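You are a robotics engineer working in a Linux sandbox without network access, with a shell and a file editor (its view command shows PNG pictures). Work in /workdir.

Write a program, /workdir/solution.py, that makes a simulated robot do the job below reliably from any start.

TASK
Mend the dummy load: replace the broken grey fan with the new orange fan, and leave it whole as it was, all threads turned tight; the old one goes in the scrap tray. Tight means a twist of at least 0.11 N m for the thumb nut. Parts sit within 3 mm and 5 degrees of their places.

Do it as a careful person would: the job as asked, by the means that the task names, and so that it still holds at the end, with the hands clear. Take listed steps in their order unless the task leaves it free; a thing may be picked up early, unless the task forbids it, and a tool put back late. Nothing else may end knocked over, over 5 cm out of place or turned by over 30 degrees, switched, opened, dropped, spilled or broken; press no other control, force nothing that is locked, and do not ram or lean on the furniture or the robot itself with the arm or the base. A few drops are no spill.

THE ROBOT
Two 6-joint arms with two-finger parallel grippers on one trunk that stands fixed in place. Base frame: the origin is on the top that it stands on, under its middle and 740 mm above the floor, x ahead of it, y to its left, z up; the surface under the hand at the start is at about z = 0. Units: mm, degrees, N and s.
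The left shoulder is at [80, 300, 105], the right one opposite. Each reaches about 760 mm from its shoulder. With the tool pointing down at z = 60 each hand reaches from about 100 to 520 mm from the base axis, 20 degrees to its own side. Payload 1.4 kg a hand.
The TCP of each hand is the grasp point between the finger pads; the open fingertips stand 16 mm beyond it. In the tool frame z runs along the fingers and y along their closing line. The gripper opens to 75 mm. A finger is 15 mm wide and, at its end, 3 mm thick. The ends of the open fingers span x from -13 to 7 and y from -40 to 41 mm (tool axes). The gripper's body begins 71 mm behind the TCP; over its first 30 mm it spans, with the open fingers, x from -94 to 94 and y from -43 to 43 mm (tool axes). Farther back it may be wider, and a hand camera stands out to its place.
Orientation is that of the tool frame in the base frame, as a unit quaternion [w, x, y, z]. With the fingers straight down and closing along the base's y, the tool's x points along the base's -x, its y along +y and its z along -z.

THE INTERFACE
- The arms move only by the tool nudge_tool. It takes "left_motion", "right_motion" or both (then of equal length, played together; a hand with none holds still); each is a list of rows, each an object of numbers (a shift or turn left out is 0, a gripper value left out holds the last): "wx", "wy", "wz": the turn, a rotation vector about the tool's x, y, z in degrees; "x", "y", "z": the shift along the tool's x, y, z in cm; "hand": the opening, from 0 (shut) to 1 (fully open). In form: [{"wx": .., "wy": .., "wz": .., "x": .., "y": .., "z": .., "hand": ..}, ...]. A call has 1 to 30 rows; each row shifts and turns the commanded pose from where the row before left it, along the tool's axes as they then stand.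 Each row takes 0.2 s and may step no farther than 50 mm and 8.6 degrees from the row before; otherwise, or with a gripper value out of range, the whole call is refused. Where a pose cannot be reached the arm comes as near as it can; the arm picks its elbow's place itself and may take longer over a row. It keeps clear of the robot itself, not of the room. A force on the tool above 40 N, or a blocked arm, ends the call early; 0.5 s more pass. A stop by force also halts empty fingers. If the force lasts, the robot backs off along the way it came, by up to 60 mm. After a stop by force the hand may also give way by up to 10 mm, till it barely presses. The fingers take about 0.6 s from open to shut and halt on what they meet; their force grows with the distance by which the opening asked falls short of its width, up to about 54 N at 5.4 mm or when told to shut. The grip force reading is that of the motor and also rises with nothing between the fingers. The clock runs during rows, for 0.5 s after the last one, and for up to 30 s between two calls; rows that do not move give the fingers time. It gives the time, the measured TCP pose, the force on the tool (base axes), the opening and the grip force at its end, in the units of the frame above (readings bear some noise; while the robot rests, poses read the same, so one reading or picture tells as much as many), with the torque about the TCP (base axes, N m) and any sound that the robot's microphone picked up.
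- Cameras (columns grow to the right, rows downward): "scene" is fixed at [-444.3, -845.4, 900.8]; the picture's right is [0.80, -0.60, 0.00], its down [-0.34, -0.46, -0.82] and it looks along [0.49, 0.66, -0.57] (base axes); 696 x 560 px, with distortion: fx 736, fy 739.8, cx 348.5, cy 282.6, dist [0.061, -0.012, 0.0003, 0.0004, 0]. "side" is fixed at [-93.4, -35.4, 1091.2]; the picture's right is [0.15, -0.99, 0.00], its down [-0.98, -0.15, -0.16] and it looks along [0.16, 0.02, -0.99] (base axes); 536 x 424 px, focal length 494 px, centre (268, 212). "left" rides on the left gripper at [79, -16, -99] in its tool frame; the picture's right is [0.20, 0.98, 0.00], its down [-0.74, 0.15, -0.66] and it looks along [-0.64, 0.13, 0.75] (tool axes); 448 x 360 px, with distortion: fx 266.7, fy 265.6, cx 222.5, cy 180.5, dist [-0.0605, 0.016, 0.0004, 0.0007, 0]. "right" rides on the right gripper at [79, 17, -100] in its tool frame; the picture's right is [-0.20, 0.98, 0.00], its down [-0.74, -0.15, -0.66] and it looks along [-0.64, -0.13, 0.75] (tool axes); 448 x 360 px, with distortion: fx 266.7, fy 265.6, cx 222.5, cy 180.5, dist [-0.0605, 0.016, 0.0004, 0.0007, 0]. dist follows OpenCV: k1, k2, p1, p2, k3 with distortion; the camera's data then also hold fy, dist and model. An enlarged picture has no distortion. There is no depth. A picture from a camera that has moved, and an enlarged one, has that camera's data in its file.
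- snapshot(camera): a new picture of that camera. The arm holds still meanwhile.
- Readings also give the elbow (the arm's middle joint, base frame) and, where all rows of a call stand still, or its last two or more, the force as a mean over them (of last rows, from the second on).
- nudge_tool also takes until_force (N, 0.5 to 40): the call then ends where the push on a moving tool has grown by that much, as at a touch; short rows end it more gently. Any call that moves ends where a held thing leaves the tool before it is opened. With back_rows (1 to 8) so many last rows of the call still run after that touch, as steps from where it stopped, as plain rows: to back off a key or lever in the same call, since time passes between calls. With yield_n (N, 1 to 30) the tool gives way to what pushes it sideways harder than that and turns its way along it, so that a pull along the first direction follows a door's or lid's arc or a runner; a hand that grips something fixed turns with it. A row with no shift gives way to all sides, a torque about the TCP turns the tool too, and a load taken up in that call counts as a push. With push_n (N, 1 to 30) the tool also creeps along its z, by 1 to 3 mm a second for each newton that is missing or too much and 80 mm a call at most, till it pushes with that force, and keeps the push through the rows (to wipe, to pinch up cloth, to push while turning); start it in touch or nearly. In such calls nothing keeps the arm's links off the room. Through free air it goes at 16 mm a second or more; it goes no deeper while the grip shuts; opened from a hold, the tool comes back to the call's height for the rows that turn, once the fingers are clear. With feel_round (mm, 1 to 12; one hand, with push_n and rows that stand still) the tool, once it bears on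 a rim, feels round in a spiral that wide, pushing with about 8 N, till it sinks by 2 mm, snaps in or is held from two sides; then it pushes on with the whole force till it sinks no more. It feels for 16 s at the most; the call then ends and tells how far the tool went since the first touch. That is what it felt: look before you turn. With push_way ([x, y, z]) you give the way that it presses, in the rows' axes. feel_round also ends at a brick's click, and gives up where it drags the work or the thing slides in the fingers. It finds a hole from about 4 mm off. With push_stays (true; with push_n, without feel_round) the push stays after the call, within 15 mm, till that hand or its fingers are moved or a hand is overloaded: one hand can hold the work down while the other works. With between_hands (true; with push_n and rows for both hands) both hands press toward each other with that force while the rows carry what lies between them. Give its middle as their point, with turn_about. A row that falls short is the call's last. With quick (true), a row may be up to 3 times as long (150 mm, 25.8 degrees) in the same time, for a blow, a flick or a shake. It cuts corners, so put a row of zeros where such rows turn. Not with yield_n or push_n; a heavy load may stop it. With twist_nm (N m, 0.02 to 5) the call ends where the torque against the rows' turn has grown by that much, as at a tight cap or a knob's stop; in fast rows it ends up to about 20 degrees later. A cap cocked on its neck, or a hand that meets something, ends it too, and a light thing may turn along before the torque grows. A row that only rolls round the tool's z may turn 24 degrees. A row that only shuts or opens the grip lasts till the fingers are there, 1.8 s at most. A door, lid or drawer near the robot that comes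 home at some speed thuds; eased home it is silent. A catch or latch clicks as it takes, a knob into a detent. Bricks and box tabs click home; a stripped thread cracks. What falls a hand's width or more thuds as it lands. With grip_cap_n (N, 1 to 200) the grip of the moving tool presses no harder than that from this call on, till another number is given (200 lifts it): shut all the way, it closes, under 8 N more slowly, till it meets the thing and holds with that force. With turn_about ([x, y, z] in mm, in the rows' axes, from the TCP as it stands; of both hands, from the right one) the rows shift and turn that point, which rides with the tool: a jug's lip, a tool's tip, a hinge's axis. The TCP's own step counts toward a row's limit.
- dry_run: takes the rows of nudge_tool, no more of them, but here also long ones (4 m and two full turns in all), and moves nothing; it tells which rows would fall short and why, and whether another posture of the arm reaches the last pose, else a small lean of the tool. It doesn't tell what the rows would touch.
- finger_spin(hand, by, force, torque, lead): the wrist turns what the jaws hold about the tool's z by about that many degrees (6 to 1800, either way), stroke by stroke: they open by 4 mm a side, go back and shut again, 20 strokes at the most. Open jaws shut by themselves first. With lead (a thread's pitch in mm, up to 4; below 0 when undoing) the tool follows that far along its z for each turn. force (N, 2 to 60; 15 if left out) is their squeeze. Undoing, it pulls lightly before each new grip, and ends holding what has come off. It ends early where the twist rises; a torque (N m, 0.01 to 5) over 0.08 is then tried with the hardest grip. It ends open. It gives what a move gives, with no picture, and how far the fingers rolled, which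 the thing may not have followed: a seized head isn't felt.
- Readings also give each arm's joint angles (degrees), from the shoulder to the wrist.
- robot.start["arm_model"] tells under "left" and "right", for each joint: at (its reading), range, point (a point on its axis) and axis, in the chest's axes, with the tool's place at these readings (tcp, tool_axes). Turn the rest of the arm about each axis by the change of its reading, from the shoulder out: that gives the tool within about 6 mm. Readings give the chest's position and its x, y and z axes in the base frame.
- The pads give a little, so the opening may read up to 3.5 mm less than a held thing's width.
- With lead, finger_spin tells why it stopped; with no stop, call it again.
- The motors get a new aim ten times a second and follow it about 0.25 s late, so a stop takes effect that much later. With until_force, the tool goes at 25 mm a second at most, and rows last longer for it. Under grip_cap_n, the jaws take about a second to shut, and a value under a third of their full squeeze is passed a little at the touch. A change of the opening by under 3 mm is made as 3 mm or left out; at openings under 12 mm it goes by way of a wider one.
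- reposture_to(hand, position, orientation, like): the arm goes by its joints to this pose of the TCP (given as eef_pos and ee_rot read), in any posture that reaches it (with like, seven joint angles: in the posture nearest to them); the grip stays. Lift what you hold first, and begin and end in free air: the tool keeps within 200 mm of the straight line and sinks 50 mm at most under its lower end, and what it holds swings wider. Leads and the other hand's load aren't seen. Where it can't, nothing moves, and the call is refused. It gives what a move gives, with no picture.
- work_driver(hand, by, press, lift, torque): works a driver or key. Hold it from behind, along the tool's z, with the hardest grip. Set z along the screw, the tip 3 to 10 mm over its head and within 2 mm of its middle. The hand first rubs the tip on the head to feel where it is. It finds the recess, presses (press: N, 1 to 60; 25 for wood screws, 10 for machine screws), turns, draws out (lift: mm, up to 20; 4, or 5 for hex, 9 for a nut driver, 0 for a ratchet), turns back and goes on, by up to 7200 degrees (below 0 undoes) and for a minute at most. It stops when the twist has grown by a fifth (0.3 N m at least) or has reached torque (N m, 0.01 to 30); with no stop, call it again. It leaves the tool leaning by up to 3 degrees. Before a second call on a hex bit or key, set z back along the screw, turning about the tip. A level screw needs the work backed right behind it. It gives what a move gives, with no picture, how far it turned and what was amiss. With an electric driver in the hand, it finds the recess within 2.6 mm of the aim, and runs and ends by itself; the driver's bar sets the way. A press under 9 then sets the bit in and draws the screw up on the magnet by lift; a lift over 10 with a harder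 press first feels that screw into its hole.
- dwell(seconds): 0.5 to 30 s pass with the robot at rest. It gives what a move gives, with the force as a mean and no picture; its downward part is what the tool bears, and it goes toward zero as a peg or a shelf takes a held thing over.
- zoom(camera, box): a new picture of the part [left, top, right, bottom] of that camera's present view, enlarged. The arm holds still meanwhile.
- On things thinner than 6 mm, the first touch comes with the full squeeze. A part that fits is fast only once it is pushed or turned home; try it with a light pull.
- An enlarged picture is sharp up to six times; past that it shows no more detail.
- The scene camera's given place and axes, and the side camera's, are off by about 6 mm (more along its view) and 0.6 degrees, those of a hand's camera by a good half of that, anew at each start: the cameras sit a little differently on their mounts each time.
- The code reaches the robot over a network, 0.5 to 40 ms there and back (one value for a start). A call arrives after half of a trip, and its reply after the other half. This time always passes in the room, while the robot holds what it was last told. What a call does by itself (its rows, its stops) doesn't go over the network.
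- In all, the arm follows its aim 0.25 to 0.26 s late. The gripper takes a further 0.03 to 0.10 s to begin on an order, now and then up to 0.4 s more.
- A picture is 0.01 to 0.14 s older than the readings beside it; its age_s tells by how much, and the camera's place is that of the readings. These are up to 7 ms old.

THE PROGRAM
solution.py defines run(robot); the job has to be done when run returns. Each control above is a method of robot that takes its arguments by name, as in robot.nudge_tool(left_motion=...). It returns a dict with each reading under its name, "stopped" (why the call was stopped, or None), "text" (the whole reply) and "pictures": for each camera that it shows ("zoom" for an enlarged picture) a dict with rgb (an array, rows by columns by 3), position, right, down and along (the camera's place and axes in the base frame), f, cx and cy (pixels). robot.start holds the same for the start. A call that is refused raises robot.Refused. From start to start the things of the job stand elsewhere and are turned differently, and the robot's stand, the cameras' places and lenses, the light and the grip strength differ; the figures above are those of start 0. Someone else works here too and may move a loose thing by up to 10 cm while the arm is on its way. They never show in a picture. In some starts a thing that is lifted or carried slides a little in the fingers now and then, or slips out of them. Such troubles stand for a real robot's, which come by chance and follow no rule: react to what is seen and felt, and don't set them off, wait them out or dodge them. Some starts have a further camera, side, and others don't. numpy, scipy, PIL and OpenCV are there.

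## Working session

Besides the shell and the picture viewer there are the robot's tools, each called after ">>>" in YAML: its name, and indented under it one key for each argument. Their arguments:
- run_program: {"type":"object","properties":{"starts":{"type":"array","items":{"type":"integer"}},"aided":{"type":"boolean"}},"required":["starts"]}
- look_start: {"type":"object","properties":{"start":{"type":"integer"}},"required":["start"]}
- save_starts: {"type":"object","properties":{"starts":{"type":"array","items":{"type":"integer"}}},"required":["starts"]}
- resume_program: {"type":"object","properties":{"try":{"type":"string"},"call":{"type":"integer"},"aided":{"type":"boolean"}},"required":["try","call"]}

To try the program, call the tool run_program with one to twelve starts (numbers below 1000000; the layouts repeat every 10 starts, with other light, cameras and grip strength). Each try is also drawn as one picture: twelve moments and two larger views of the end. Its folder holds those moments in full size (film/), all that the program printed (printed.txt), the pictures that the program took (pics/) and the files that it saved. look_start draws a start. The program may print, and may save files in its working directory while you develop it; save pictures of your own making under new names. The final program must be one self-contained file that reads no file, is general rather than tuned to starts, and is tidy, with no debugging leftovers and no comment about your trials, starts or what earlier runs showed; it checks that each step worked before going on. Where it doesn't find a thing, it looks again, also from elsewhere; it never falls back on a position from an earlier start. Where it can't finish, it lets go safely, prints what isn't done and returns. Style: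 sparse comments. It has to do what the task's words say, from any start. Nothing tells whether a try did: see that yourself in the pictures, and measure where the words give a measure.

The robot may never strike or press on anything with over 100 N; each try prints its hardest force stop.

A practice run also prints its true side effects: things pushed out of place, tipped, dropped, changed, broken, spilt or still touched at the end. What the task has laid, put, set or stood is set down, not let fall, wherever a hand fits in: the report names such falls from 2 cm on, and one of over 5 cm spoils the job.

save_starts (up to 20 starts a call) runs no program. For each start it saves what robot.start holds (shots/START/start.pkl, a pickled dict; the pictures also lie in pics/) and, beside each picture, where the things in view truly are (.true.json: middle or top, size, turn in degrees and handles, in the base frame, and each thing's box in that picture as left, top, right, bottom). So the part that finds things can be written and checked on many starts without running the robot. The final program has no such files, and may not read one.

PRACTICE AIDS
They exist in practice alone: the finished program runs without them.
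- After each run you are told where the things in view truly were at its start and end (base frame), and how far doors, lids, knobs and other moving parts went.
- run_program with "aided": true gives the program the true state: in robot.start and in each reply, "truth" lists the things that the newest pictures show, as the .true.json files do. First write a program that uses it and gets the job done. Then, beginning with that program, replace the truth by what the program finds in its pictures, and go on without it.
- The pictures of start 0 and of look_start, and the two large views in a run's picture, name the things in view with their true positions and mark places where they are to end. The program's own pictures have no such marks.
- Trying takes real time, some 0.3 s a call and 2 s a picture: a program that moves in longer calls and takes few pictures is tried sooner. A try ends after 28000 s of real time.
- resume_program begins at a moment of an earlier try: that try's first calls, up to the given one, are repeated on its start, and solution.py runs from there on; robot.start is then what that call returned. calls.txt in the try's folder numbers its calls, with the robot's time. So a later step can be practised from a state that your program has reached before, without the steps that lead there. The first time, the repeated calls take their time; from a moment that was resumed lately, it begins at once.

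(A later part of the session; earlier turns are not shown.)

```bash
cd /workdir/dev && cat p6_room.py p7_find.py
```

```text
# ---------------------------------------------------------------- the room

VAGUE, KNOWN = (14.0, 6.0), (2.5, 1.5)
# A fallen thing is taken with the hand leaning by TIP, and is let go SHY degrees short of a quarter turn.
TIP, SHY = 36, 6


class Thing:
    """X: its pose as last seen. seat: its pose on the load, while it is there. home: where it belongs there.
    tint: its telling colour, with the height and radius of that. period: the turn after which it looks the same."""

    def __init__(self, name, model, tint=None, period=360, width=0.0, grasps=(), home=None):
        self.name, self.model, self.tint, self.period, self.width, self.home = name, model, tint, period, width, home
        self.rests, self.holds = [np.eye(4)], [np.array(grasps)]
        self.X = self.seat = self.in_hand = None
        self.doubt, self.alike = VAGUE, ()
        low, high = model.points.min(0), model.points.max(0)
        self.lattice = np.array(list(itertools.product(*np.linspace(low, high, 4).T)))
        self.radius = norm(model.points[:, :2], axis=1).max()
        self.opening = min(width + 15, 75)

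    def may_fall(self, middle, heights):
        """Adds how it rests after each further quarter turn about its y, and how it is taken there."""
        for k, height in enumerate(heights, 1):
            rest = pose((0, 0, height), rot((0, 90 * k, 0))) @ pose((0, 0, -middle))
            leans = [(TIP, 0), *itertools.product((0, 25, -25), (0, 180))]
            self.rests.append(rest)
            self.holds.append(np.array([inv(rest) @ pose((0, 0, 6), rot((0, lean, 0))) @ down(0, 0, 0, yaw) @ pose((1, 0, -13))
                                        for lean, yaw in leans]))

    @property
    def fallen(self):
        """By how many quarter turns it has fallen over."""
        loose = self.seat is None and self.X is not None
        return int(np.argmax([rest[2, :3] @ self.X[2, :3] for rest in self.rests])) if loose else 0

    @property
    def rest(self):
        return self.rests[self.fallen]

    @property
    def grasps(self):
        return self.holds[self.fallen]


class Room:
    """Knows what stands where, and how much room that leaves an arm."""

    def __init__(self, arms):
        self.arms = arms
        around = lambda yaws, back=0, z=21: [flat(0, 0, 0, a) @ down(back, 0, z) @ pose(R=rot((0, tilt, 0)))
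                                             for a in yaws for tilt in (0, 25, -25)]
        # A fan is taken by its plain sides, or else by its upper rim, above the plug.
        sides = around((90, 270), -3) + around((0, 180), -3, 33.5)
        self.load = Thing("load", load_model(), ("green", 14, 75))
        self.nuts = [Thing("thumb nut", nut_model(), ("brass", 18, 10), 1, 20, around(range(0, 360, 30), 0, 26),
                           flat(*stud, GUARD_TOP)) for stud in STUDS]
        self.guard = Thing("guard", guard_model(), ("white", 7, 28), 90, 46, around(range(0, 360, 30), 0, 23), flat(0, 0, FAN_TOP))
        self.old = Thing("grey fan", fan_model(False), ("black", 18, 30), 360, 60, sides, flat(0, 0, SINK_TOP))
        self.new = Thing("orange fan", fan_model(True), ("orange", 20, 24), 360, 60, sides, flat(0, 0, SINK_TOP))
        self.tray = Thing("tray", tray_model(), ("red", 18, 68), 180)
        self.leaflet = Thing("leaflet", leaflet_model())
        self.stand = Thing("stand", stand_model([arm.chain.base for arm in arms]))
        self.stand.X, self.stand.doubt = np.eye(4), KNOWN
        self.parts = [*self.nuts, self.guard, self.old, self.new]
        self.things = [self.load, *self.parts, self.tray, self.leaflet, self.stand]
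        for thing in (*self.nuts, self.guard, self.old):
            thing.seat = thing.home
        for nut in self.nuts:
            nut.may_fall(19, (10.2, 5))
        self.leaflet.doubt = (25.0, 6.0)
        self.load.alike, self.old.alike, self.new.alike = (180,), (90, 180, 270), (90, 180, 270)
        self.shunned, self.barred = [], []
        self.table = self.table_colour = None
        self.chance = np.random.default_rng(0)

    def where(self, thing):
        return thing.X if thing.seat is None else None if self.load.X is None else self.load.X @ thing.seat

    def foot(self, thing):
        """The level pose on the ground under a thing, however it lies."""
        return self.where(thing) @ inv(thing.rest)

    def behind_leaflet(self, eye, P):
        if self.leaflet.X is None:
            return np.zeros(len(P), bool)
        local = inv(self.leaflet.X)
        return self.leaflet.model.solids[0].crossed(apply(local, eye), apply(local, P), 1.0, -12.0)

    def standing(self, but=()):
        return [t for t in self.things if t not in but and t.in_hand is None and self.where(t) is not None]

    def assembly(self, but=None):
        """The model of the load with what is on it."""
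        model = self.load.model
        for thing in self.parts:
            if thing.seat is not None and thing is not but:
                model = model.plus(thing.model, thing.seat)
        return model

    def distance(self, P, but=(), far=100.0, wary=True):
        """How far points are from the standing things (if wary, less the doubt about these); far at the most."""
        result = np.full(P.shape[:-1], far)
        for thing in self.standing(but):
            local = apply(inv(self.where(thing)), P)
            near = np.all((local > thing.lattice[0] - far) & (local < thing.lattice[-1] + far), -1)
            doubt = wary * ((thing if thing.seat is None else self.load).doubt[0] - KNOWN[0])
            for s in thing.model.solids if near.any() else ():
                d = (local[near] @ s.planes[:, :3].T + s.planes[:, 3]).max(1)
                result[near] = np.minimum(result[near], d - doubt)
        return result

    def clearance(self, arm, Q, width, held=None, but=(), wary=False):
        P, radii = arm.balls(Q, width, held)
        room = (np.minimum(self.distance(P, but, 75.0, wary), P[..., 2]) - radii).min(1)
        room = np.minimum(room, arm.folded(Q))
        return np.minimum(room, self.apart(arm, Q, self.other(arm).joints) - 20) if wary else room

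    def other(self, arm):
        return self.arms[1 - self.arms.index(arm)]

    def apart(self, arm, Q, q):
        """How far the arm at each of Q is from the other arm at q."""
        P, radii = arm.balls(Q, 75, arm.held)
        O, sizes = self.other(arm).balls(q[None], 75)
        big = sizes > 8
        return (norm(P[:, :, None] - O[0, big], axis=-1) - radii[:, None] - sizes[big]).min((1, 2))

    def overhang(self, arm, Q):
        """How much farther than at first the arm stands out over the table's edges, where walls may be."""
        P, radii = arm.balls(np.vstack([arm.first, Q]), 75)
        out = (P[..., :2] @ self.table[:, :2].T + self.table[:, 2] + radii[:, None]).max(1)
        return (out[1:] - out[0].clip(0)).max(1).clip(0)

    def merit(self, arm, tools, thing, rise):
        """How well the arm can take or leave the thing at each of the tool poses; -inf where it cannot."""
        flattened = tools.reshape(-1, 4, 4)
        merit = np.full(len(flattened), -np.inf)
        Q = arm.chain.solve(flattened)
        for T in (T for a, T in self.barred if a is arm):
            Q[norm(gap(flattened, T) / (25, 25, 200, 15, 15, 20), axis=1) < 1] = np.nan
        ok = np.flatnonzero(arm.slack(Q) > 3)
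        if len(ok):
            above = arm.chain.solve(raised(flattened[ok], rise), Q[ok])
            slack = np.minimum(arm.slack(Q[ok]), arm.slack(above))
            ok, above, slack = ok[slack > 3], above[slack > 3], slack[slack > 3]
        if len(ok):
            room = np.minimum(self.clearance(arm, Q[ok], thing.opening, but=[thing]),
                              self.clearance(arm, above, thing.opening, but=[thing]))
            P, radii = arm.balls(Q[ok], thing.opening)
            wide = (self.distance(P[:, radii > 8], [thing]) - radii[radii > 8]).min(1)
            value = np.minimum(slack, 15) / 15 + np.minimum(room, 5) / 5 + np.minimum(wide, 30) / 30
            value -= np.abs(Q[ok, 5]) / 300 + (norm(flattened[ok, :2, 3] - arm.chain.base, axis=1) - 330).clip(0) / 100
            value -= 16 * (1 + flattened[ok, 2, 2]) + self.overhang(arm, Q[ok]) / 50 + (45 - arm.folded(Q[ok])).clip(0) / 12
            merit[ok] = np.where(room > 0.5, value, -np.inf)
        return merit.reshape(tools.shape[:-2])

    def floor(self, thing, point):
        """The height of what lies under a point."""
        column = np.c_[np.tile(point[:2], (210, 1)), np.arange(105, 0, -0.5)]
        solid = self.distance(column, [thing, self.leaflet, self.stand], 5.0, False) < 0
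        return column[solid.argmax(), 2] if solid.any() else 0.0

    def free_spots(self, thing):
        """Points on the table with room for the thing and the fingers."""
        grid = np.stack(np.meshgrid(np.arange(-100, 600, 20.0), np.arange(-700, 701, 20.0), [10.0]), -1).reshape(-1, 3)
        free = within(self.table, grid, thing.radius + 30)
        for arm in self.arms:
            free &= norm(grid[:, :2] - arm.chain.base, axis=1) > 170
        for p in self.shunned:
            free &= norm(grid[:, :2] - p, axis=1) > 80
        grid = grid[free]
        return grid[self.distance(grid, [thing]) > thing.radius + 25, :2]

    def route(self, arm, T, width):
        """Joint angles that lead to the pose, round or over what is in the way."""
        A, base = arm.tool, arm.chain.base
        start, goal = arm.joints, arm.chain.solve(T)
        if arm.slack(goal) < 1:
            raise NoWay("a place is out of the arm's reach")

        def via(T, height, reach):
            out = T[:2, 3] - base
            T = shifted(T, (*out * (min(reach / norm(out), 1) - 1), 0))
            Q = arm.chain.solve(np.array([raised(T, z) for z in np.linspace(max(height - T[2, 3], 0), 0, 6)]))
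            return list(Q[arm.slack(Q) > 2][:1])

        def anywhere():
            k, r = self.chance.uniform((0, 170), (1, 400))
            b = k * arm.chain.bearing(A[:3, 3]) + (1 - k) * arm.chain.bearing(T[:3, 3]) + self.chance.uniform(-30, 30)
            p = base + r * np.array([np.cos(np.radians(b)), np.sin(np.radians(b))])
            return via(down(*p, 60, b + self.chance.uniform(-110, 110)), self.chance.uniform(90, 165), r)

        def weigh(vias):
            path = [start]
            for q in [*vias, goal]:
                span = np.abs((q - path[-1]) / (4.5, 4, 4, 6, 6, 7)).max()
                if span > 0.1:
                    path += [*np.linspace(path[-1], q, int(span) + 2)[1:], q]
            path = np.array(path + [goal])
            room = self.clearance(arm, path, max(width, arm.width), arm.held, wary=True)
            tools = arm.chain.forward(path)
            steps = norm(gap(tools[:-1], tools[1:]), axis=1)
            out = self.overhang(arm, path)
            beyond = (out[1:] - out[[0, -1]].max()).clip(0) / 5
            cost = steps @ (1 + (25 - room[1:]).clip(0) ** 2 / 40 + bool(arm.held) * tools[1:, 2, 3] / 100 + beyond)
            return cost if room.min() > min(3, room[0] - 1, room[-1] - 1) else np.inf, path[1:]

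        low = (arm.held and self.load.X is not None) or norm(gap(A, T)[:2]) < 40
        heights = (0, 90, 115, 140, 160) if low else (140, 160)
        ends = [(via(A, z, 999), via(T, z, 999)) for z in heights]
        options = [weigh(a + via(A, z, r) + via(T, z, r) + b) for z, (a, b) in zip(heights, ends) for r in (999, 290, 200)]
        for k in range(300):
            if np.isfinite([o[0] for o in options]).sum() >= (3 if k else 1):
                break
            a, b = ends[-1 - k % len(ends)]
            options.append(weigh(a + anywhere() + (anywhere() if k % 3 == 2 else []) + b))
        cost, path = min(options, key=lambda o: o[0])
        if np.isinf(cost):
            raise NoWay("the arm finds no free way")
        return path


# ---------------------------------------------------------------- finding things

def chroma(rgb):
    return rgb / (rgb.sum(-1, keepdims=True) + 1e-6)


def ground(step, z=0.0, x=(-400, 900), y=(-900, 900)):
    return np.stack(np.meshgrid(np.arange(*x, step), np.arange(*y, step), [float(z)]), -1)[:, :, 0]


def within(outline, P, margin=0.0):
    return (P[..., :2] @ outline[:, :2].T + outline[:, 2]).max(-1) < -margin


def sampled(pic, P, image=None):
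    """The picture's colours at a grid of points, and which of these it shows."""
    uv = pic.project(P)
    return pic.colours(uv, image), pic.inside(uv) & (unit(P - pic.eye) @ pic.T[:3, 2] > 0.6)


def table_colour(pic, P):
    """The commonest strong colour at the points."""
    rgb, seen = sampled(pic, P)
    rgb = rgb[seen & (rgb.sum(-1) > 90) & (norm(chroma(rgb) - 1 / 3, axis=-1) > 0.05)]
    if len(rgb) < 50:
        return None
    votes = norm(chroma(rgb)[:, None] - chroma(rgb)[::len(rgb) // 50], axis=-1) < 0.025
    return np.median(rgb[votes[:, votes.sum(0).argmax()]], 0)


def tints(pic, table):
    """Masks of the picture for the colours that tell the things apart."""
    like = lambda colour: norm(chroma(pic.smooth) - chroma(colour), axis=-1) < 0.45 * norm(chroma(colour) - 1 / 3)
    if like(table).mean() > 0.03:
        table = np.median(pic.smooth[like(table)], 0)
    hue, strength, value = np.moveaxis(cv2.cvtColor(pic.smooth, cv2.COLOR_RGB2HSV), -1, 0)
    value = value / table.max()
    coloured = lambda middle, span: (np.abs(wrap(hue - middle)) < span) & (strength > 0.45) & (value > 0.15)
    masks = dict(table=like(table) & (value > 0.2), red=coloured(0, 10), orange=coloured(19, 9),
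                 brass=coloured(48, 17), green=coloured(138, 22),
                 white=(strength < 0.22) & (value > 0.85), black=(strength < 0.4) & (value < 0.55))
    return {name: mask.astype(np.float32) for name, mask in masks.items()}


def table_outline(pics, table):
    """The half planes (a, b, c: a x + b y + c < 0) that bound what the pictures show of the table."""
    P = ground(10)
    found = np.zeros(P.shape[:2], bool)
    for pic in pics:
        shown, seen = sampled(pic, P, tints(pic, table)["table"])
        found |= cv2.erode(np.uint8((shown > 0.5) & seen), np.ones((3, 3))) > 0
    if found.sum() < 100:
        raise Trouble("the table cannot be made out")
    return ConvexHull(P[found][:, :2]).equations


def spots(pic, masks, thing, outline):
    """Places where the picture shows the thing's colour with the table round it: score, x, y; the best first."""
    tint, height, radius = thing.tint
    P = ground(5, height)
    mine, seen = sampled(pic, P, masks[tint])
    table = sampled(pic, P, masks["table"])[0]
    seen &= within(outline, P, -10)

    def mean(image, inner, outer):
        r = 5 * norm(np.mgrid[-30:31, -30:31], axis=0)
        ring = np.float32((r >= inner) & (r <= outer))
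        return cv2.filter2D(image * seen, -1, ring / ring.sum())

    score = mean(mine, 0, radius) * (0.1 + mean(table, thing.radius + 5, thing.radius + 35)) * (1 - mean(table, 0, radius))
    size = 2 * int(thing.radius / 5) + 1
    peaks = (score >= cv2.dilate(score, np.ones((size, size)))) & (score > 0.012)
    return sorted(np.c_[score[peaks], P[peaks][:, :2]].tolist(), reverse=True)


def find_leaflet(pics, table, outline):
    """The pose at which the leaflet covers white, and hides the table, in all the pictures; None if there is none."""
    along = np.linspace(-200, 200, 9)
    pages = np.array([(x, side * 90 * (1 - z / 265), z) for x in along for side in (1, -1) for z in (5, 70, 150, 245)])
    around = np.array([(x, y, 0) for x in along for y in (-112, 112)] + [(x, y, 0) for x in (-225, 225) for y in (-85, -30, 30, 85)])
    masks = [tints(pic, table) for pic in pics]

    def scores(places):
        c, s = np.cos(np.radians(places[:, 2:])), np.sin(np.radians(places[:, 2:]))
        put = lambda P: np.stack([places[:, :1] + c * P[:, 0] - s * P[:, 1], places[:, 1:2] + s * P[:, 0] + c * P[:, 1],
                                  0 * c + P[:, 2]], -1)
        total = np.where(within(outline, put(pages[pages[:, 2] < 10]), -40).all(1), 0, -np.inf)
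        ok = np.flatnonzero(total == 0)
        for rows in np.array_split(ok, len(ok) // 20000 + 1) if len(ok) else ():
            inner, outer = put(pages)[rows], put(around)[rows]
            for pic, mask in zip(pics, masks):
                for P, image in ((inner, 0.5 * mask["white"] - 2 * mask["table"]), (outer, 2 * mask["table"] - 0.7)):
                    value, seen = sampled(pic, P, cv2.blur(image, (3, 3)))
                    total[rows] += np.sum(value * seen, 1)
        return total

    grid = lambda *ranges: np.array(list(itertools.product(*(np.arange(*r) for r in ranges))), float)
    places = grid((-300, 800, 25), (-800, 801, 25), (0, 180, 7.5))
    places = places[within(outline, places, 50)]
    places = places[np.argsort(-scores(places))[:12]]
    places = (places[:, None] + grid((-15, 16, 5), (-15, 16, 5), (-6, 7, 1.5))).reshape(-1, 3)
    total = scores(places)
    x, y, yaw = places[total.argmax()]
    return flat(x, y, 0, yaw) if total.max() > 15 else None


def recognise(pic, model, poses, radius, others=()):
    """The best fit of the model near any of the poses."""
    spread = [radius, radius, 4, 0.7, 0.7, 15]
    fits = []
    for X in sweep(pic, model, poses, radius, others, 8):
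        start = min(poses, key=lambda Y: norm(gap(X, Y)[3:]))
        uv = pic.project(apply(X, model.centre))
        X = shifted(start, pic.at_height(uv, apply(start, model.centre)[2]) - apply(start, model.centre))
        fits.append(fit([pic], model, X, spread, (6, 4, 3, 2, 1.5, 1), others))
    return max(fits, key=lambda f: f.share, default=Fit(poses[0]))
```

```bash
cd /workdir/dev && head -c 29000 p8_job.py
```

```text
# ---------------------------------------------------------------- the job

CLEAR = 16.0


def turns(x, y, z, step=30):
    return np.array([flat(x, y, z, a) for a in range(0, 360, step)])


def heading(T):
    """The yaw of a tool that points down."""
    return np.degrees(np.arctan2(-T[0, 1], T[1, 1]))


def outward(arm, bearing, reach, z, roll=0.0):
    b = np.radians(bearing)
    return down(*arm.chain.base + reach * np.array([np.cos(b), np.sin(b)]), z, bearing + roll)


class Job:
    def __init__(self, robot):
        self.robot = robot
        self.arms = [Arm(robot, side) for side in ("left", "right")]
        self.hands = {arm.side: arm for arm in self.arms}
        self.fixed = [camera for camera in robot.start["pictures"] if camera not in self.hands]
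        self.room = Room(self.arms)
        self.eyes = Eyes(self.arms)
        self.main = None

    # Finding

    def survey(self):
        room = self.room
        pics = {camera: Picture(data) for camera, data in self.robot.start["pictures"].items()}
        colours = [table_colour(pic, ground(8, 0, (0, 400), (-350, 350))) for pic in pics.values()]
        colours = [colour for colour in colours if colour is not None]
        if not colours:
            raise Trouble("the table cannot be made out")
        room.table_colour = np.median(colours, 0)
        room.table = table_outline([pics[camera] for camera in self.fixed], room.table_colour)
        room.leaflet.X = find_leaflet(list(pics.values()), room.table_colour, room.table)
        for thing in (room.load, room.tray, room.new):
            self.seek(thing, pics if not any(arm.calibrated for arm in self.arms) else None)

    def photograph(self, camera, view=None, points=None):
        if camera in self.hands:
            return self.hands[camera].picture(points)
        return photograph(self.robot, camera, view, points)

    def seek(self, thing, pics=None):
        """Finds a thing anew: with the cameras as they stand, then with a hand's camera from other places."""
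        room = self.room
        last = room.where(thing)
        thing.X = thing.seat = None
        P = ground(20).reshape(-1, 3)
        P = P[within(room.table, P) & (np.min([norm(P[:, :2] - arm.chain.base, axis=1) for arm in self.arms], 0) < 600)]
        near = lambda p, radius: norm(P[:, :2] - p, axis=1) < radius
        chance = 1.0 + (0 * P[:, 0] if last is None else 30 * near(last[:2, 3], 130))
        cameras = [arm.side for arm in self.arms if last is not None and norm(gap(arm.tool, last)[:2]) < 250] + self.fixed
        for attempt in range(10):
            candidates = []
            for camera, pic in (pics or {camera: self.photograph(camera) for camera in cameras}).items():
                masks = tints(pic, room.table_colour)
                bare, seen = sampled(pic, P[:, None], masks["table"])
                chance[((bare > 0.9) & seen)[:, 0]] *= 0.05
                for other in room.standing([room.load, room.tray, room.leaflet, room.stand]) if thing in room.parts else ():
                    corners = pic.project(apply(room.where(other), other.model.points))
                    cv2.fillConvexPoly(masks[thing.tint[0]], cv2.convexHull(np.int32(corners)), 0)
                trust = 0.2 if camera in self.hands and not self.hands[camera].calibrated else 1.0
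                candidates += [(trust * score, x, y, camera, pic) for score, x, y in spots(pic, masks, thing, room.table)
                               if not room.behind_leaflet(pic.eye, [(x, y, thing.tint[1])])[0]][:3]
            finds = []
            for score, x, y, camera, pic in sorted(candidates, key=lambda c: -c[0])[:3]:
                finds += self.identify(thing, camera, pic, x, y)
                chance += 200 * score * near((x, y), 45) / (1 + attempt) ** 2
                if any(find[0] > (0.7 if thing in room.parts else 0.5) for find in finds):
                    break
            if finds:
                _, thing.X, thing.doubt = max(finds, key=lambda find: find[0])
                if thing is room.load:
                    self.eyes.move_anchor(thing.X, thing.doubt)
                    self.choose_main()
                return
            pics, cameras = None, [self.go_and_see(P, chance).side] + (self.fixed if attempt % 3 == 0 else [])
        raise Trouble(f"the {thing.name} cannot be found")

    def identify(self, thing, camera, view, x, y):
        """Takes a closer look at a spot of the thing's colour. Lists how it may lie there: likeness, pose, doubt."""
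        room, arm, height = self.room, self.hands.get(camera), thing.tint[1]
        model, finds = room.assembly() if thing is room.load else thing.model, []
        twins = [room.where(t) for t in room.standing([thing]) if t.name == thing.name]
        for floor in FLOORS if thing in room.parts else (0,):
            p = view.at_height(view.project((x, y, height)), floor + height) - height * UP
            if floor and min(abs(room.floor(thing, p + d) - floor) for d in circle(0, 0, 0, 8, 6)) > 2:
                continue
            corners = [p + d for z in (0, model.points[:, 2].max()) for d in circle(0, 0, z, thing.radius + 30, 8)]
            pic = self.photograph(camera, view, corners)
            for k, rest in enumerate(thing.rests):
                poses = [flat(*p, a) @ rest for a in (range(0, 360, 12) if k % 2 else range(0, thing.period, 6))]
                f = recognise(pic, model, poses, min(thing.radius + 10, 40), arm.in_the_way() if arm else ())
                X = f.X @ inv(rest)
                X = turned(X, np.degrees(np.cross(X[:3, 2], UP)), pic.eye) if arm else X
                X = flat(*X[:2, 3], floor, yaw_of(X)) @ rest
                say('identify', thing.name, camera, p, k, f.share, f.count, X[:3, 3], yaw_of(X @ inv(rest)))
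                whole = f.count > 0.5 * len(model.edges(f.X, pic.eye))
                if f.share > 0.5 and whole and all(norm(gap(X, twin)[:2]) > 18 for twin in twins):
                    doubt = (max(VAGUE[0], 0.06 * norm(pic.eye - p)), VAGUE[1]) if arm else VAGUE
                    finds.append((f.share - 0.02 * k, X, doubt))
        return finds

    def go_and_see(self, P, chance):
        """Takes a hand to where its camera sees the likeliest of the points."""
        room, views = self.room, []
        for arm in self.arms:
            poses = np.array([outward(arm, b, r, 155, roll) for b in range(-100, 101, 25) for r in (190, 260, 320)
                              for roll in range(-100, 101, 40)])
            Q = arm.chain.solve(poses)
            ok = arm.slack(Q) > 4
            ok[ok] = (room.clearance(arm, Q[ok], arm.width, arm.held, wary=True) > 20) & (room.overhang(arm, Q[ok]) < 15)
            for T in poses[ok]:
                x, y, z = apply(inv(T @ arm.mount), P).T
                shown = (np.abs(x) < 0.6 * z) & (y > -0.5 * z) & (y < 0.1 * z)
                gain = chance @ (shown / (1 + (z / 450) ** 4)) / (1 + norm(gap(arm.tool, T)) / 500)
                views.append((gain, arm, T, shown))
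        for _, arm, T, shown in sorted(views, key=lambda view: -view[0])[:5]:
            try:
                self.travel(arm, T)
            except NoWay:
                continue
            chance[shown] *= 0.3
            return arm
        raise Trouble("no hand can get to a place to look from")

    # Measuring

    def look(self, arm, thing):
        """Measures a thing that stands about where it was last seen."""
        room = self.room
        host = room.load if thing.seat is not None else thing
        alike = () if host.doubt == KNOWN else host.alike
        if host is room.load:
            x, y, yaw = self.eyes.anchor
            X = self.eyes.measure(arm, room.assembly(), flat(x, y, 0, yaw), None, alike, 0.55 if alike else 0.45)
        else:
            foot = room.foot(thing)
            floors = (0, room.floor(thing, foot[:3, 3])) if thing in room.parts else (0,)
            guess = flat(*foot[:2, 3], min(floors, key=lambda z: abs(z - foot[2, 3] + 2)), yaw_of(foot)) @ thing.rest
            X = self.eyes.measure(arm, thing.model, guess, thing.doubt, alike)
        if X is None:
            raise Lost(host)
        host.X, host.doubt = X, KNOWN
        return room.where(thing)

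    def in_tray(self, thing):
        p = apply(inv(self.room.tray.X), self.room.where(thing)[:3, 3])
        return np.all(np.abs(p) < (45, 35, 12))

    def on_table(self, thing):
        return thing.in_hand is None and self.room.foot(thing)[2, 3] < 9

    def look_in_hand(self, arm):
        if not (self.eyes.in_hand(arm) or self.eyes.in_hand(arm, (5, 8))):
            raise Trouble(f"the {arm.held.name} cannot be made out in the fingers")

    def look_on_load(self, arm, thing):
        """Measures how a part sits on the load: shift and turn from where it belongs."""
        room = self.room
        L = self.look(arm, room.load)
        guess = L @ thing.seat
        pic = arm.picture(apply(guess, thing.model.points), 8)
        spread = np.diag(np.square([0.4, 0.4, 3, 0.7, 0.7, 1.5]))
        f = self.eyes.match([pic], thing.model, guess, spread, arm.in_the_way() + [(room.assembly(thing), L)], 0.5)
        e = gap(thing.home, inv(L) @ f.X)
        if f.share < 0.5 or norm(e[:2]) > 3:
            thing.seat, thing.X = None, guess
            raise Lost(thing)
        thing.seat = thing.home @ (flat(0, 0, np.clip(e[2] - 0.4, 0, THREAD)) if thing in room.nuts else flat(*e[:2], 0, e[5]))
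        return e

    # Moving

    def travel(self, arm, T, width=None):
        if not arm.calibrated:
            self.wake(arm)
        other, goal = self.room.other(arm), arm.chain.solve(T)
        if other.tool[1, 3] / other.chain.base[1] < 0.5 or self.room.apart(arm, goal[None], other.joints)[0] < 50:
            self.rest(other, goal)
        try:
            path = self.room.route(arm, T, width or arm.width)
        except NoWay:
            self.room.barred.append((arm, T))
            raise
        self.check(arm, T, arm.follow(path, 2, width=width))

    def slide(self, arm, T, step=10.0):
        self.check(arm, T, arm.go(T, step))

    def check(self, arm, T, stopped):
        if stopped == SHORT:
            self.room.barred.append((arm, T))
            raise NoWay("a place is out of the arm's reach")
        if stopped:
            raise Trouble("the arm met something on its way")

    def wake(self, arm):
        if arm.tool[2, 3] < 140:
            self.lift(arm, 145 - arm.tool[2, 3])
        arm.calibrate()

    def lift(self, arm, by):
        """Raises the hand by that much, or as far as it goes."""
        poses = np.array([raised(arm.tool, z) for z in np.linspace(by, 0, 8)])
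        reached = arm.slack(arm.chain.solve(poses, np.tile(arm.joints, (8, 1)))) > 1
        if reached.any():
            arm.go(poses[reached.argmax()], 12)

    def rest(self, arm, q):
        """Takes the hand up and out of the way of the other arm, which is to stand at q."""
        room, side = self.room, np.sign(arm.chain.base[1])
        poses = np.array([outward(arm, side * b, r, z) for b in range(-50, 31, 10) for r in (180, 240) for z in (155, 125)])
        Q = arm.chain.solve(poses)
        poses, Q = poses[arm.slack(Q) > 3], Q[arm.slack(Q) > 3]
        merit = room.clearance(arm, Q, 75).clip(None, 40) - 5 * room.overhang(arm, Q) + poses[:, :3, 3] @ (0, side / 10, 0.1)
        T = poses[np.argmax(merit + room.apart(arm, Q, q).clip(None, 100) / 2)]
        if norm(gap(arm.tool, T)[:3]) > 20 and arm.follow(room.route(arm, T, arm.width)):
            raise Trouble("the arm met something on its way")

    def bear_down(self, arm, T):
        """Lowers the tool to about T until what it holds rests on something."""
        for depth in (3, 6, 10, 14):
            self.slide(arm, raised(T, -depth), 4)
            if arm.tool[2, 3] > T[2, 3] - depth + 1.8:
                return
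        raise Trouble("there is nothing to set it on")

    # Taking and putting

    def rise(self, X):
        """How far a thing at X is lifted before it is carried off."""
        return max(STUD_TOP + 12 - X[2, 3], 12.0) if X[2, 3] > 40 else 40.0

    def merits(self, thing, poses):
        """For each arm and each grasp, its merit at the best of the poses; deep grasps are better."""
        tools, rise = poses[:, None] @ thing.grasps, max(self.rise(poses[0]), 35)
        return np.array([self.room.merit(arm, tools, thing, rise).max(0) + 0.5 * (arm is self.main)
                         for arm in self.arms]) - thing.grasps[:, 2, 3] / 20

    def plan(self, thing, goals, loss):
        """An arm and a grasp that serve both where the thing is and at one of the goals; None if that loses too much."""
        here, there = self.merits(thing, self.room.where(thing)[None]), self.merits(thing, goals)
        i, k = np.unravel_index(np.argmax(here + there), here.shape)
        if here[i, k] + there[i, k] > here.max() + there.max() - loss:
            return self.arms[i], thing.grasps[k]

    def relay(self, thing, goals):
        """Poses on the table where the thing can be put so that a new grasp takes it to one of the goals."""
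        room, X = self.room, self.room.where(thing)
        first, second = (merit > merit.max() - 1.5 for merit in (self.merits(thing, X[None]), self.merits(thing, goals)))
        spots = room.free_spots(thing)
        far = sum(np.min([norm(spots - a.chain.base, axis=1) for a, ok in zip(self.arms, oks) if ok.any()]
                         + [np.full(len(spots), 999)], 0).clip(300) ** 2 for oks in (first, second))
        best, most = None, -np.inf
        for x, y in spots[np.argsort(far / 300 + norm(spots - X[:2, 3], axis=1) / 5)[:12]]:
            poses = turns(x, y, 0) @ thing.rest
            there = [room.merit(a, poses[:, None] @ thing.grasps, thing, 40) + (a is self.main) for a in self.arms]
            leave, take = (np.max([np.where(ok, m, -np.inf).max(1) for m, ok in zip(there, oks)], 0)
                           for oks in (first, second))
            merit = leave + take
            if merit.max() > most + 0.3:
                best, most = poses[merit > merit.max() - 0.3], merit.max()
        if best is None:
            raise Trouble(f"no hand can bring the {thing.name} to its place")
        return best

    def parking(self, thing, arm):
        room, base = self.room, arm.chain.base
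        spots = room.free_spots(thing)
        middle = arm.tool[:2, 3] if room.load.X is None else room.load.X[:2, 3]
        cost = norm(spots - middle, axis=1) + 2 * np.abs(norm(spots - base, axis=1) - 240).clip(60)
        # The ground between the arms stays free for handing things on.
        cost += 3 * (430 - norm(spots - base * (1, -1), axis=1)).clip(0, 70) + 3 * (130 - spots[:, 0]).clip(0)
        cost -= 2 * room.distance(np.c_[spots, np.full(len(spots), 10)], [thing]).clip(0, thing.radius + 70)
        grasp = inv(thing.in_hand) if arm.held is thing else thing.grasps[0]
        for x, y in spots[np.argsort(cost)[:30]]:
            poses = turns(x, y, 0) @ thing.rest
            if np.mean(room.merit(arm, poses @ grasp, thing, 40) > 1.5) > 0.3:
                return poses
        raise Trouble(f"there is no room to put the {thing.name} down")

    def take(self, arm, thing, grasp):
        room = self.room
        X = room.where(thing)
        self.travel(arm, raised(X @ grasp, max(self.rise(X), 35)), thing.opening)
        if norm(gap(X, self.look(arm, thing)) / (12, 12, 12, 20, 20, 10)) > 1:
            return
        for height in (24, 0):
            T = raised(room.where(thing) @ grasp, height)
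            self.slide(arm, T)
            for _ in range(3):
                T = raised(self.look(arm, thing) @ grasp, height)
                if norm(gap(arm.tool, T) / (1.5, 1.5, 2, 2, 2, 1.5)) < 1:
                    break
                arm.settle(T, (0.8, 0.8, 1.0, 1, 1, 0.8), tries=2)
                if height:
                    break
        tool = arm.tool
        if norm(gap(tool, T) / (4, 4, 4, 5, 5, 5)) > 1:
            raise Trouble(f"the fingers do not get round the {thing.name}")
        arm.grip(0, 40)
        if not -4.5 < arm.width - thing.width < 2:
            arm.grip(thing.opening)
            raise Lost(thing if thing.seat is None else room.load)
        if thing.seat is not None and not self.comes_off(arm, (6, 9, 12, 15) if thing is room.old else (6, 9)):
            arm.grip(thing.opening)
            raise Trouble(f"the {thing.name} does not come off")
        self.pick_up(arm, thing, tool)

    def comes_off(self, arm, pulls):
        """Pulls by each of these lengths in turn, too lightly to lift the load, and tells if the hand rose freely."""
        T = arm.tool
        for pull in pulls:
            stopped = arm.go(raised(T, pull), 3, still=2)
            say('pull', pull, arm.tool[2, 3] - T[2, 3], arm.reply[arm.side + '_wrist_force'])
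            if not stopped and arm.tool[2, 3] > T[2, 3] + pull - 3.2:
                return True
        arm.go(T, 5)
        return False

    def pick_up(self, arm, thing, tool):
        """Lifts the thing, which the fingers gripped with the tool at that pose."""
        X = self.room.where(thing)
        arm.held, thing.seat, thing.in_hand = thing, None, inv(tool) @ X
        thing.in_hand[1, 3] = 0
        self.slide(arm, raised(tool, self.rise(X)), 6)
        try:
            self.look_in_hand(arm)
        except Trouble:
            self.slide(arm, tool, 6)
            raise Lost(self.let_go(arm))

    def best_goal(self, arm, goals):
        thing = arm.held
        merit = self.room.merit(arm, goals @ inv(thing.in_hand), thing, self.rise(goals[0]))
        return goals[merit.argmax()] if np.isfinite(merit.max()) else None

    def let_go(self, arm):
        arm.resync()
        thing = arm.release()
        arm.grip(thing.opening)
        return thing

    def bare(self, arm, thing, X):
        """Whether the hand's camera shows nothing but table where the thing is to stand."""
        P = np.vstack([circle(*X[:2, 3], 0, r, 16) for r in np.linspace(3, thing.radius + 10, 4)])
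        pic = arm.picture()
        table, seen = (a[:, 0] for a in sampled(pic, P[:, None], tints(pic, self.room.table_colour)["table"]))
        standing = [(t.model, self.room.where(t)) for t in self.room.standing([self.room.stand])]
        for model, Y in arm.in_the_way() + standing:
            for s in model.solids:
                seen &= ~s.crossed(apply(inv(Y), pic.eye), apply(inv(Y), P), 1.0, 4.0)
        say('bare', seen.sum(), np.sum(seen & (table < 0.5)))
        return np.sum(seen & (table < 0.5)) < 3 + 0.1 * seen.sum()

    def set_down(self, arm, goals, tray=None):
        room, thing = self.room, arm.held
        goal = self.best_goal(arm, goals)
        if goal is None:
            raise Trouble(f"the {thing.name} cannot be put there as it is held")
        self.travel(arm, raised(goal @ inv(thing.in_hand), self.rise(goal)))
        self.look_in_hand(arm)
        if tray:
            before = tray.X
            goal = self.look(arm, tray) @ inv(before) @ goal
        elif not self.bare(arm, thing, goal):
            room.shunned.append(goal[:2, 3])
            raise Trouble("something lies in the way")
        T = goal @ inv(thing.in_hand)
        self.slide(arm, raised(T, 8))
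        self.bear_down(arm, T)
        self.let_go(arm)
        self.slide(arm, raised(arm.tool, 35), 12)
        thing.doubt = KNOWN
        if arm.tool[2, 2] < -0.8:
            self.look(arm, thing)

    def holder(self, thing):
        return next((arm for arm in self.arms if arm.held is thing), None)

    def bring(self, thing, goals):
        """Gets the thing, upright, into a hand that can put it at one of the goals()."""
        for _ in thing.rests:
            if thing.fallen:
                self.tip_up(thing)
        return self.fetch(thing, goals, 4)

    def tip_up(self, thing):
        """Turns a fallen thing by a quarter toward upright."""
        spots = self.room.free_spots(thing)
        reach = np.min([norm(spots - arm.chain.base, axis=1) for arm in self.arms], 0)
        cost = norm(spots - thing.X[:2, 3], axis=1) + 3 * np.abs(reach - 280).clip(40)
        goals = np.vstack([turns(x, y, 0) for x, y in spots[np.argsort(cost)[:60:4]]])
        goals = goals @ pose(R=rot((0, SHY, 0))) @ thing.rests[thing.fallen - 1]
        self.set_down(self.fetch(thing, lambda: goals, 7), goals)

    def fetch(self, thing, goals, loss):
        """Gets the thing into a hand that can put it at one of the goals(), regrasping on the table if need be."""
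        relays = 0
        for _ in range(8):
            arm = self.holder(thing)
            if arm and self.best_goal(arm, goals()) is not None:
                return arm
            if arm:
                self.set_down(arm, self.parking(thing, arm))
            elif plan := self.plan(thing, goals(), loss if relays < 2 else np.inf):
                self.take(plan[0], thing, plan[1])
            else:
                between = self.relay(thing, goals())
                arm, grasp = self.plan(thing, between, np.inf)
                self.take(arm, thing, grasp)
                if arm.held:
                    relays += 1
                    self.set_down(arm, between)
        raise Trouble(f"the {thing.name} could not be taken")

    def park(self, thing):
        if not self.on_table(thing):
            goals = self.parking(thing, self.holder(thing) or self.main)
            self.set_down(self.bring(thing, lambda: goals), goals)

    def scrap(self, thing):
        tray = self.room.tray
        places = np.vstack([turns(x, y, TRAY_FLOOR) for x, y in ((0, 0), (18, 0), (-18, 0), (0, 12), (0, -12))])
        places = np.array([X for X in places if np.all(np.abs(apply(X, thing.lattice)[:, :2]) < (60, 50))])
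        if self.holder(thing) or not self.in_tray(thing):
            arm = self.bring(thing, lambda: tray.X @ places)
            self.set_down(arm, tray.X @ places, tray)
        if not self.in_tray(thing):
            raise Trouble(f"the {thing.name} is not in the tray")

    # The studs

    def mount(self, thing):
        room, nut = self.room, thing in self.room.nuts
        places = thing.home @ (turns(0, 0, THREAD) if nut else np.eye(4)[None])
        arm = self.bring(thing, lambda: room.load.X @ places)
        merit = room.merit(arm, room.load.X @ places @ inv(thing.in_hand), thing, self.rise(places[0]))
        # A nut is set on with the wrist wound back, so that its first stroke is a long one.
        stroke = np.cumprod([np.isfinite(np.roll(merit, k)) for k in range(min(len(merit), 7))], 0).sum(0)
        place = places[np.argmax(merit + stroke)]
        entry = STUD_TOP - place[2, 3]
        self.travel(arm, self.holding(arm, place, entry + 14))
        for attempt in range(5):
            self.line_up(arm, place, entry + 3)
            self.slide(arm, self.holding(arm, place, entry - 4), 2)
            self.look_in_hand(arm)
            e = self.off(arm, place)
            say('lowered', e, entry, arm.reply[arm.side + '_wrist_force'], brief())
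            if norm(e[:2]) < 2.5 and (self.start_thread(arm, place) if nut else e[2] < entry - 1.3 and self.seat(arm, place)):
                break
            self.slide(arm, raised(arm.tool, entry + 6 - self.off(arm, place)[2]), 4)
        else:
            raise Trouble(f"the {thing.name} does not go onto the studs")
        self.let_go(arm)
        thing.seat = raised(thing.home, (THREAD - 0.3) * nut)
        if not nut or arm is not self.main:
            self.slide(arm, raised(arm.tool, 25), 8)
            e = self.look_on_load(arm, thing)
            say('mounted', e, brief())

    def holding(self, arm, place, height):
        """The tool's pose that holds the thing that high over a place on the load."""
        return self.room.load.X @ raised(place, height) @ inv(arm.held.in_hand)

    def off(self, arm, place):
        """Measures the shift and turn of the held thing from a place on the load."""
        return gap(place, inv(self.look(arm, self.room.load)) @ arm.tool @ arm.held.in_hand)

    def line_up(self, arm, place, height):
        self.look_in_hand(arm)
        if norm(self.off(arm, place)[:2]) > 20:
            raise Lost(self.room.load)
        self.slide(arm, self.holding(arm, place, height + 3), 14)
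        self.look(arm, self.room.load)
        for _ in range(5):
            arm.settle(self.holding(arm, place, height), point=arm.held.in_hand[:3, 3], tries=3)
            e = self.off(arm, place)
            say('aligned', e)
            if norm(e[:2]) < 0.7 and abs(e[5]) < 0.8:
                return

    def seat(self, arm, place):
        """Lowers a part along the studs and presses it home."""
        self.slide(arm, self.holding(arm, place, -3), 5)
        for force in (8, 15, 22) if arm.held is self.room.new else (0, 8):
            if force:
                arm.nudge([{"x": 0.0}] * 10, push_n=force, push_way=(-arm.tool[2, :3]).tolist())
            self.look_in_hand(arm)
            e = self.off(arm, place)
            say('pushed', force, e, arm.reply[arm.side + '_wrist_force'], brief())
            if e[2] < 1.2:
                return True
        return False

    def start_thread(self, arm, place):
        """Gives the nut a first stroke, and tells by a light pull whether the thread has taken."""
        arm.grip(0, 20)
        poses = np.array([self.holding(arm, place @ flat(0, 0, 0, -a), -2) for a in range(0, 204, 7)])
        arm.follow(list(itertools.takewhile(lambda q: arm.slack(q) > 3, arm.chain.solve(poses))), 2, twist_nm=0.15)
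        say('started', arm.reply[arm.side + '_wrist_force'], brief())
        return not self.comes_off(arm, (5,))

    def over(self, nut, yaw, lift=0.0):
        """The tool's pose for turning the nut."""
        return self.room.load.X @ down(*nut.home[:2, 3], GUARD_TOP + 32 + lift, yaw)

    def roll_range(self, arm, nut):
        """The least and the greatest yaw, in the load's frame, between which the hand can roll on the nut."""
        room = self.room
        middle = arm.chain.bearing((room.load.X @ nut.home)[:3, 3]) - yaw_of(room.load.X)
        yaws = middle + np.arange(-128, 129, 4)
        Q, above = (arm.chain.solve(np.array([self.over(nut, yaw, lift) for yaw in yaws])) for lift in (0, CLEAR))
        ok = (arm.slack(Q) > 3) & (arm.slack(above) > 3)
        ok[ok] = room.clearance(arm, Q[ok], nut.opening, but=[room.load, *room.parts]) > 15
        runs = [list(run) for good, run in itertools.groupby(range(len(ok)), ok.__getitem__) if good]
        run = max(runs, key=len, default=[0])
        return yaws[run[0]], yaws[run[-1]]

    def arc(self, nut, start, end, lift):
        return [self.over(nut, yaw, lift) for yaw in np.linspace(start, end, int(abs(end - start) / 22) + 2)[1:]]

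    def roll(self, arm, poses, **options):
        return arm.follow(arm.chain.solve(np.array(poses)), quick=True, **options)

    def yaw_between(self, arm, low, high):
        middle = (low + high) / 2
        return middle + wrap(heading(arm.tool) - yaw_of(self.room.load.X) - middle)

    def reach_nut(self, nut):
        """Brings the open fingers over the nut; gives the range to roll in and the present yaw."""
        arm = self.main
        T = self.over(nut, 0)
        if norm(gap(arm.tool, T)[:2]) > 5 or arm.tool[2, 3] > T[2, 3] + CLEAR + 5 or arm.tool[2, 2] > -0.99:
            middle = lambda height: self.over(nut, np.mean(self.roll_range(arm, nut)), height)
            for _ in range(4):
                self.travel(arm, middle(28), nut.opening)
                self.look(arm, nut)
                if norm(gap(arm.tool, middle(28))[:2]) < 20:
                    break
            self.slide(arm, middle(CLEAR))
            self.look(arm, nut)
        low, high = self.roll_range(arm, nut)
        if high - low < 60:
            raise Trouble("the hand has no room to turn a thumb nut")
        return low, high, self.yaw_between(arm, low, high)

    def regrip(self, arm, nut, start, end, force, look):
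        """Rolls the open fingers back above the nut, lowers them round its head and shuts them."""
        poses = [self.over(nut, start, CLEAR), *self.arc(nut, start, end, CLEAR)]
        poses += [self.over(nut, end, lift) for lift in (CLEAR, CLEAR / 2, 0)]
        if self.roll(arm, poses, still=2) or norm(gap(arm.tool, poses[-1])[:3]) > 7:
            raise Trouble("the fingers do not get round a thumb nut")
        if look:
            e = self.look_on_load(arm, nut)
            say('nut', e, gap(arm.tool, self.over(nut, end)))
        arm.grip(0, force)
        if not -4.5 < arm.width - nut.width < 2:
            arm.grip(nut.opening)
            raise Lost(self.room.load)

    def unscrew(self, nut):
        """Turns the nut till it is off the thread, and lifts it."""
        arm = self.main
        low, high, yaw = self.reach_nut(nut)
        for stroke in range(25):
            self.regrip(arm, nut, yaw, low, 30 if stroke else 200, stroke % 3 == 0)
            self.rol
```

```bash
cd /workdir/dev && tail -c +28800 p8_job.py
```

```text
   arm = self.main
        low, high, yaw = self.reach_nut(nut)
        for stroke in range(25):
            self.regrip(arm, nut, yaw, low, 30 if stroke else 200, stroke % 3 == 0)
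            self.roll(arm, self.arc(nut, low, high, 0.5), still=2)
            nut.seat = raised(nut.home, min(nut.seat[2, 3] - GUARD_TOP + PITCH * (high - low) / 360, THREAD))
            yaw, tool = high, arm.tool
            if nut.seat[2, 3] > GUARD_TOP + THREAD - 0.6 and self.comes_off(arm, (5,)):
                return self.pick_up(arm, nut, tool)
            arm.grip(nut.opening)
        raise Trouble("a thumb nut does not come off")

    def twist(self, arm):
        """The twist that the fingers put on the nut, less the wrist's own friction."""
        readings = [arm.reply] + [arm.note(self.robot.dwell(seconds=0.5)) for _ in range(2)]
        return np.mean([r[arm.side + "_moment"][2] for r in readings]) - 0.06

    def tighten(self, arm, nut, yaw, low):
        """Turns on in small steps while the twist grows; tells whether it has got high enough."""
        arm.resync()
        arm.grip(0, 200)
        for step in range(15):
            if yaw < low + 4:
                return False
            yaw -= 4
            arm.follow(arm.chain.solve(np.array([self.over(nut, yaw + a, -1) for a in (2, 0)])))
            twist = self.twist(arm)
            say('twist', yaw - low, twist, (arm.aim - arm.q)[5])
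            if twist > TWIST or (step > 3 and twist < 0.05):
                return twist > TWIST
        return False

    def screw(self, nut):
        arm = self.main
        low, high, yaw = self.reach_nut(nut)
        for stroke in range(25):
            self.regrip(arm, nut, yaw, high, 20, stroke % 3 == 0)
            stopped = self.roll(arm, self.arc(nut, high, low, -1.5), twist_nm=0.12)
            tight = stopped and self.tighten(arm, nut, self.yaw_between(arm, low, high), low)
            if stopped:
                arm.resync()
            arm.grip(nut.opening)
            yaw = self.yaw_between(arm, low, high)
            nut.seat = raised(nut.home, max(nut.seat[2, 3] - GUARD_TOP - PITCH * (high - yaw) / 360, 0))
            if tight:
                self.slide(arm, raised(arm.tool, 20), 12)
                e = self.look_on_load(arm, nut)
                say('tight', e, brief())
                if e[2] < 3.3:
                    return
                self.unscrew(nut)
                raise Trouble("a thumb nut has jammed on its way down")
        raise Trouble("a thumb nut does not get tight")

    def choose_main(self):
        spans = [min(np.ptp(self.roll_range(arm, nut)) for nut in self.room.nuts)
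                 - norm(self.room.load.X[:2, 3] - arm.chain.base) / 5 for arm in self.arms]
        self.main = self.arms[int(np.argmax(spans))]

    # The steps

    def take_off(self, nut):
        if nut.seat is not None:
            self.unscrew(nut)
        self.park(nut)

    def put_on(self, thing):
        if thing.seat is None:
            self.mount(thing)
        if thing in self.room.nuts:
            self.screw(thing)

    def steps(self):
        room = self.room
        return [("find the things", self.survey),
                *((f"take off thumb nut {i + 1}", self.take_off, nut) for i, nut in enumerate(room.nuts)),
                ("take off the guard", self.park, room.guard),
                ("put the grey fan in the tray", self.scrap, room.old),
                ("fit the orange fan", self.put_on, room.new),
                ("fit the guard", self.put_on, room.guard),
                *((f"fit and tighten thumb nut {i + 1}", self.put_on, nut) for i, nut in enumerate(room.nuts))]

    def back_off(self):
        for arm in self.arms:
            if arm.calibrated and arm.tool[2, 3] < 135:
                if not arm.held and 10 < arm.width < 65:
                    arm.grip(arm.width + 10)
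                self.lift(arm, min(35, 140 - arm.tool[2, 3]))

    def recover(self, thing):
        room, arm = self.room, self.main
        if thing.home is not None and thing.X is not None and room.load.X is not None:
            if norm(gap(room.load.X @ thing.home, thing.X)[:2]) < 12:
                arm = min(self.arms, key=lambda a: norm(gap(a.tool, thing.X)[:3]))
                thing.seat = raised(thing.home, THREAD * (thing in room.nuts))
                try:
                    self.look_on_load(arm, thing)
                    return
                except Lost as lost:
                    if lost.thing is room.load:
                        thing.seat = None
        self.seek(thing)

    def insist(self, step, *things):
        lost = None
        for attempt in range(7):
            try:
                if attempt:
                    self.back_off()
                if lost:
                    self.recover(lost)
                    lost = None
                return step(*things)
            except (Trouble, self.robot.Refused) as trouble:
                say('TROUBLE', repr(trouble), traceback.format_exc(limit=-3), brief())
                if attempt == 6:
                    raise
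                lost = getattr(trouble, "thing", lost)

    def withdraw(self, arm):
        """Puts down what the hand still holds, and takes it away from the work."""
        if arm.held:
            self.set_down(arm, self.parking(arm.held, arm))
        if arm.calibrated:
            self.back_off()
            self.rest(arm, self.room.other(arm).joints)

    def do(self):
        steps = self.steps()
        try:
            while steps:
                self.insist(*steps[0][1:])
                say('done', steps[0][0], brief()); checkpoint(self, str(len(self.steps()) - len(steps)))
                steps.pop(0)
            print("Done: the orange fan is in, the guard and the nuts are back on, the grey fan is in the tray.")
        except Exception as trouble:
            say('FAILED', traceback.format_exc(limit=-3))
            print(f"Stopped, as {trouble}. Not done:", ", ".join(step[0] for step in steps) + ".")
        for arm in self.arms:
            try:
                self.insist(self.withdraw, arm)
            except Exception as trouble:
                print(f"The {arm.side} hand stays where it is, as {trouble}.")


def run(robot):
    Job(robot).do()
```

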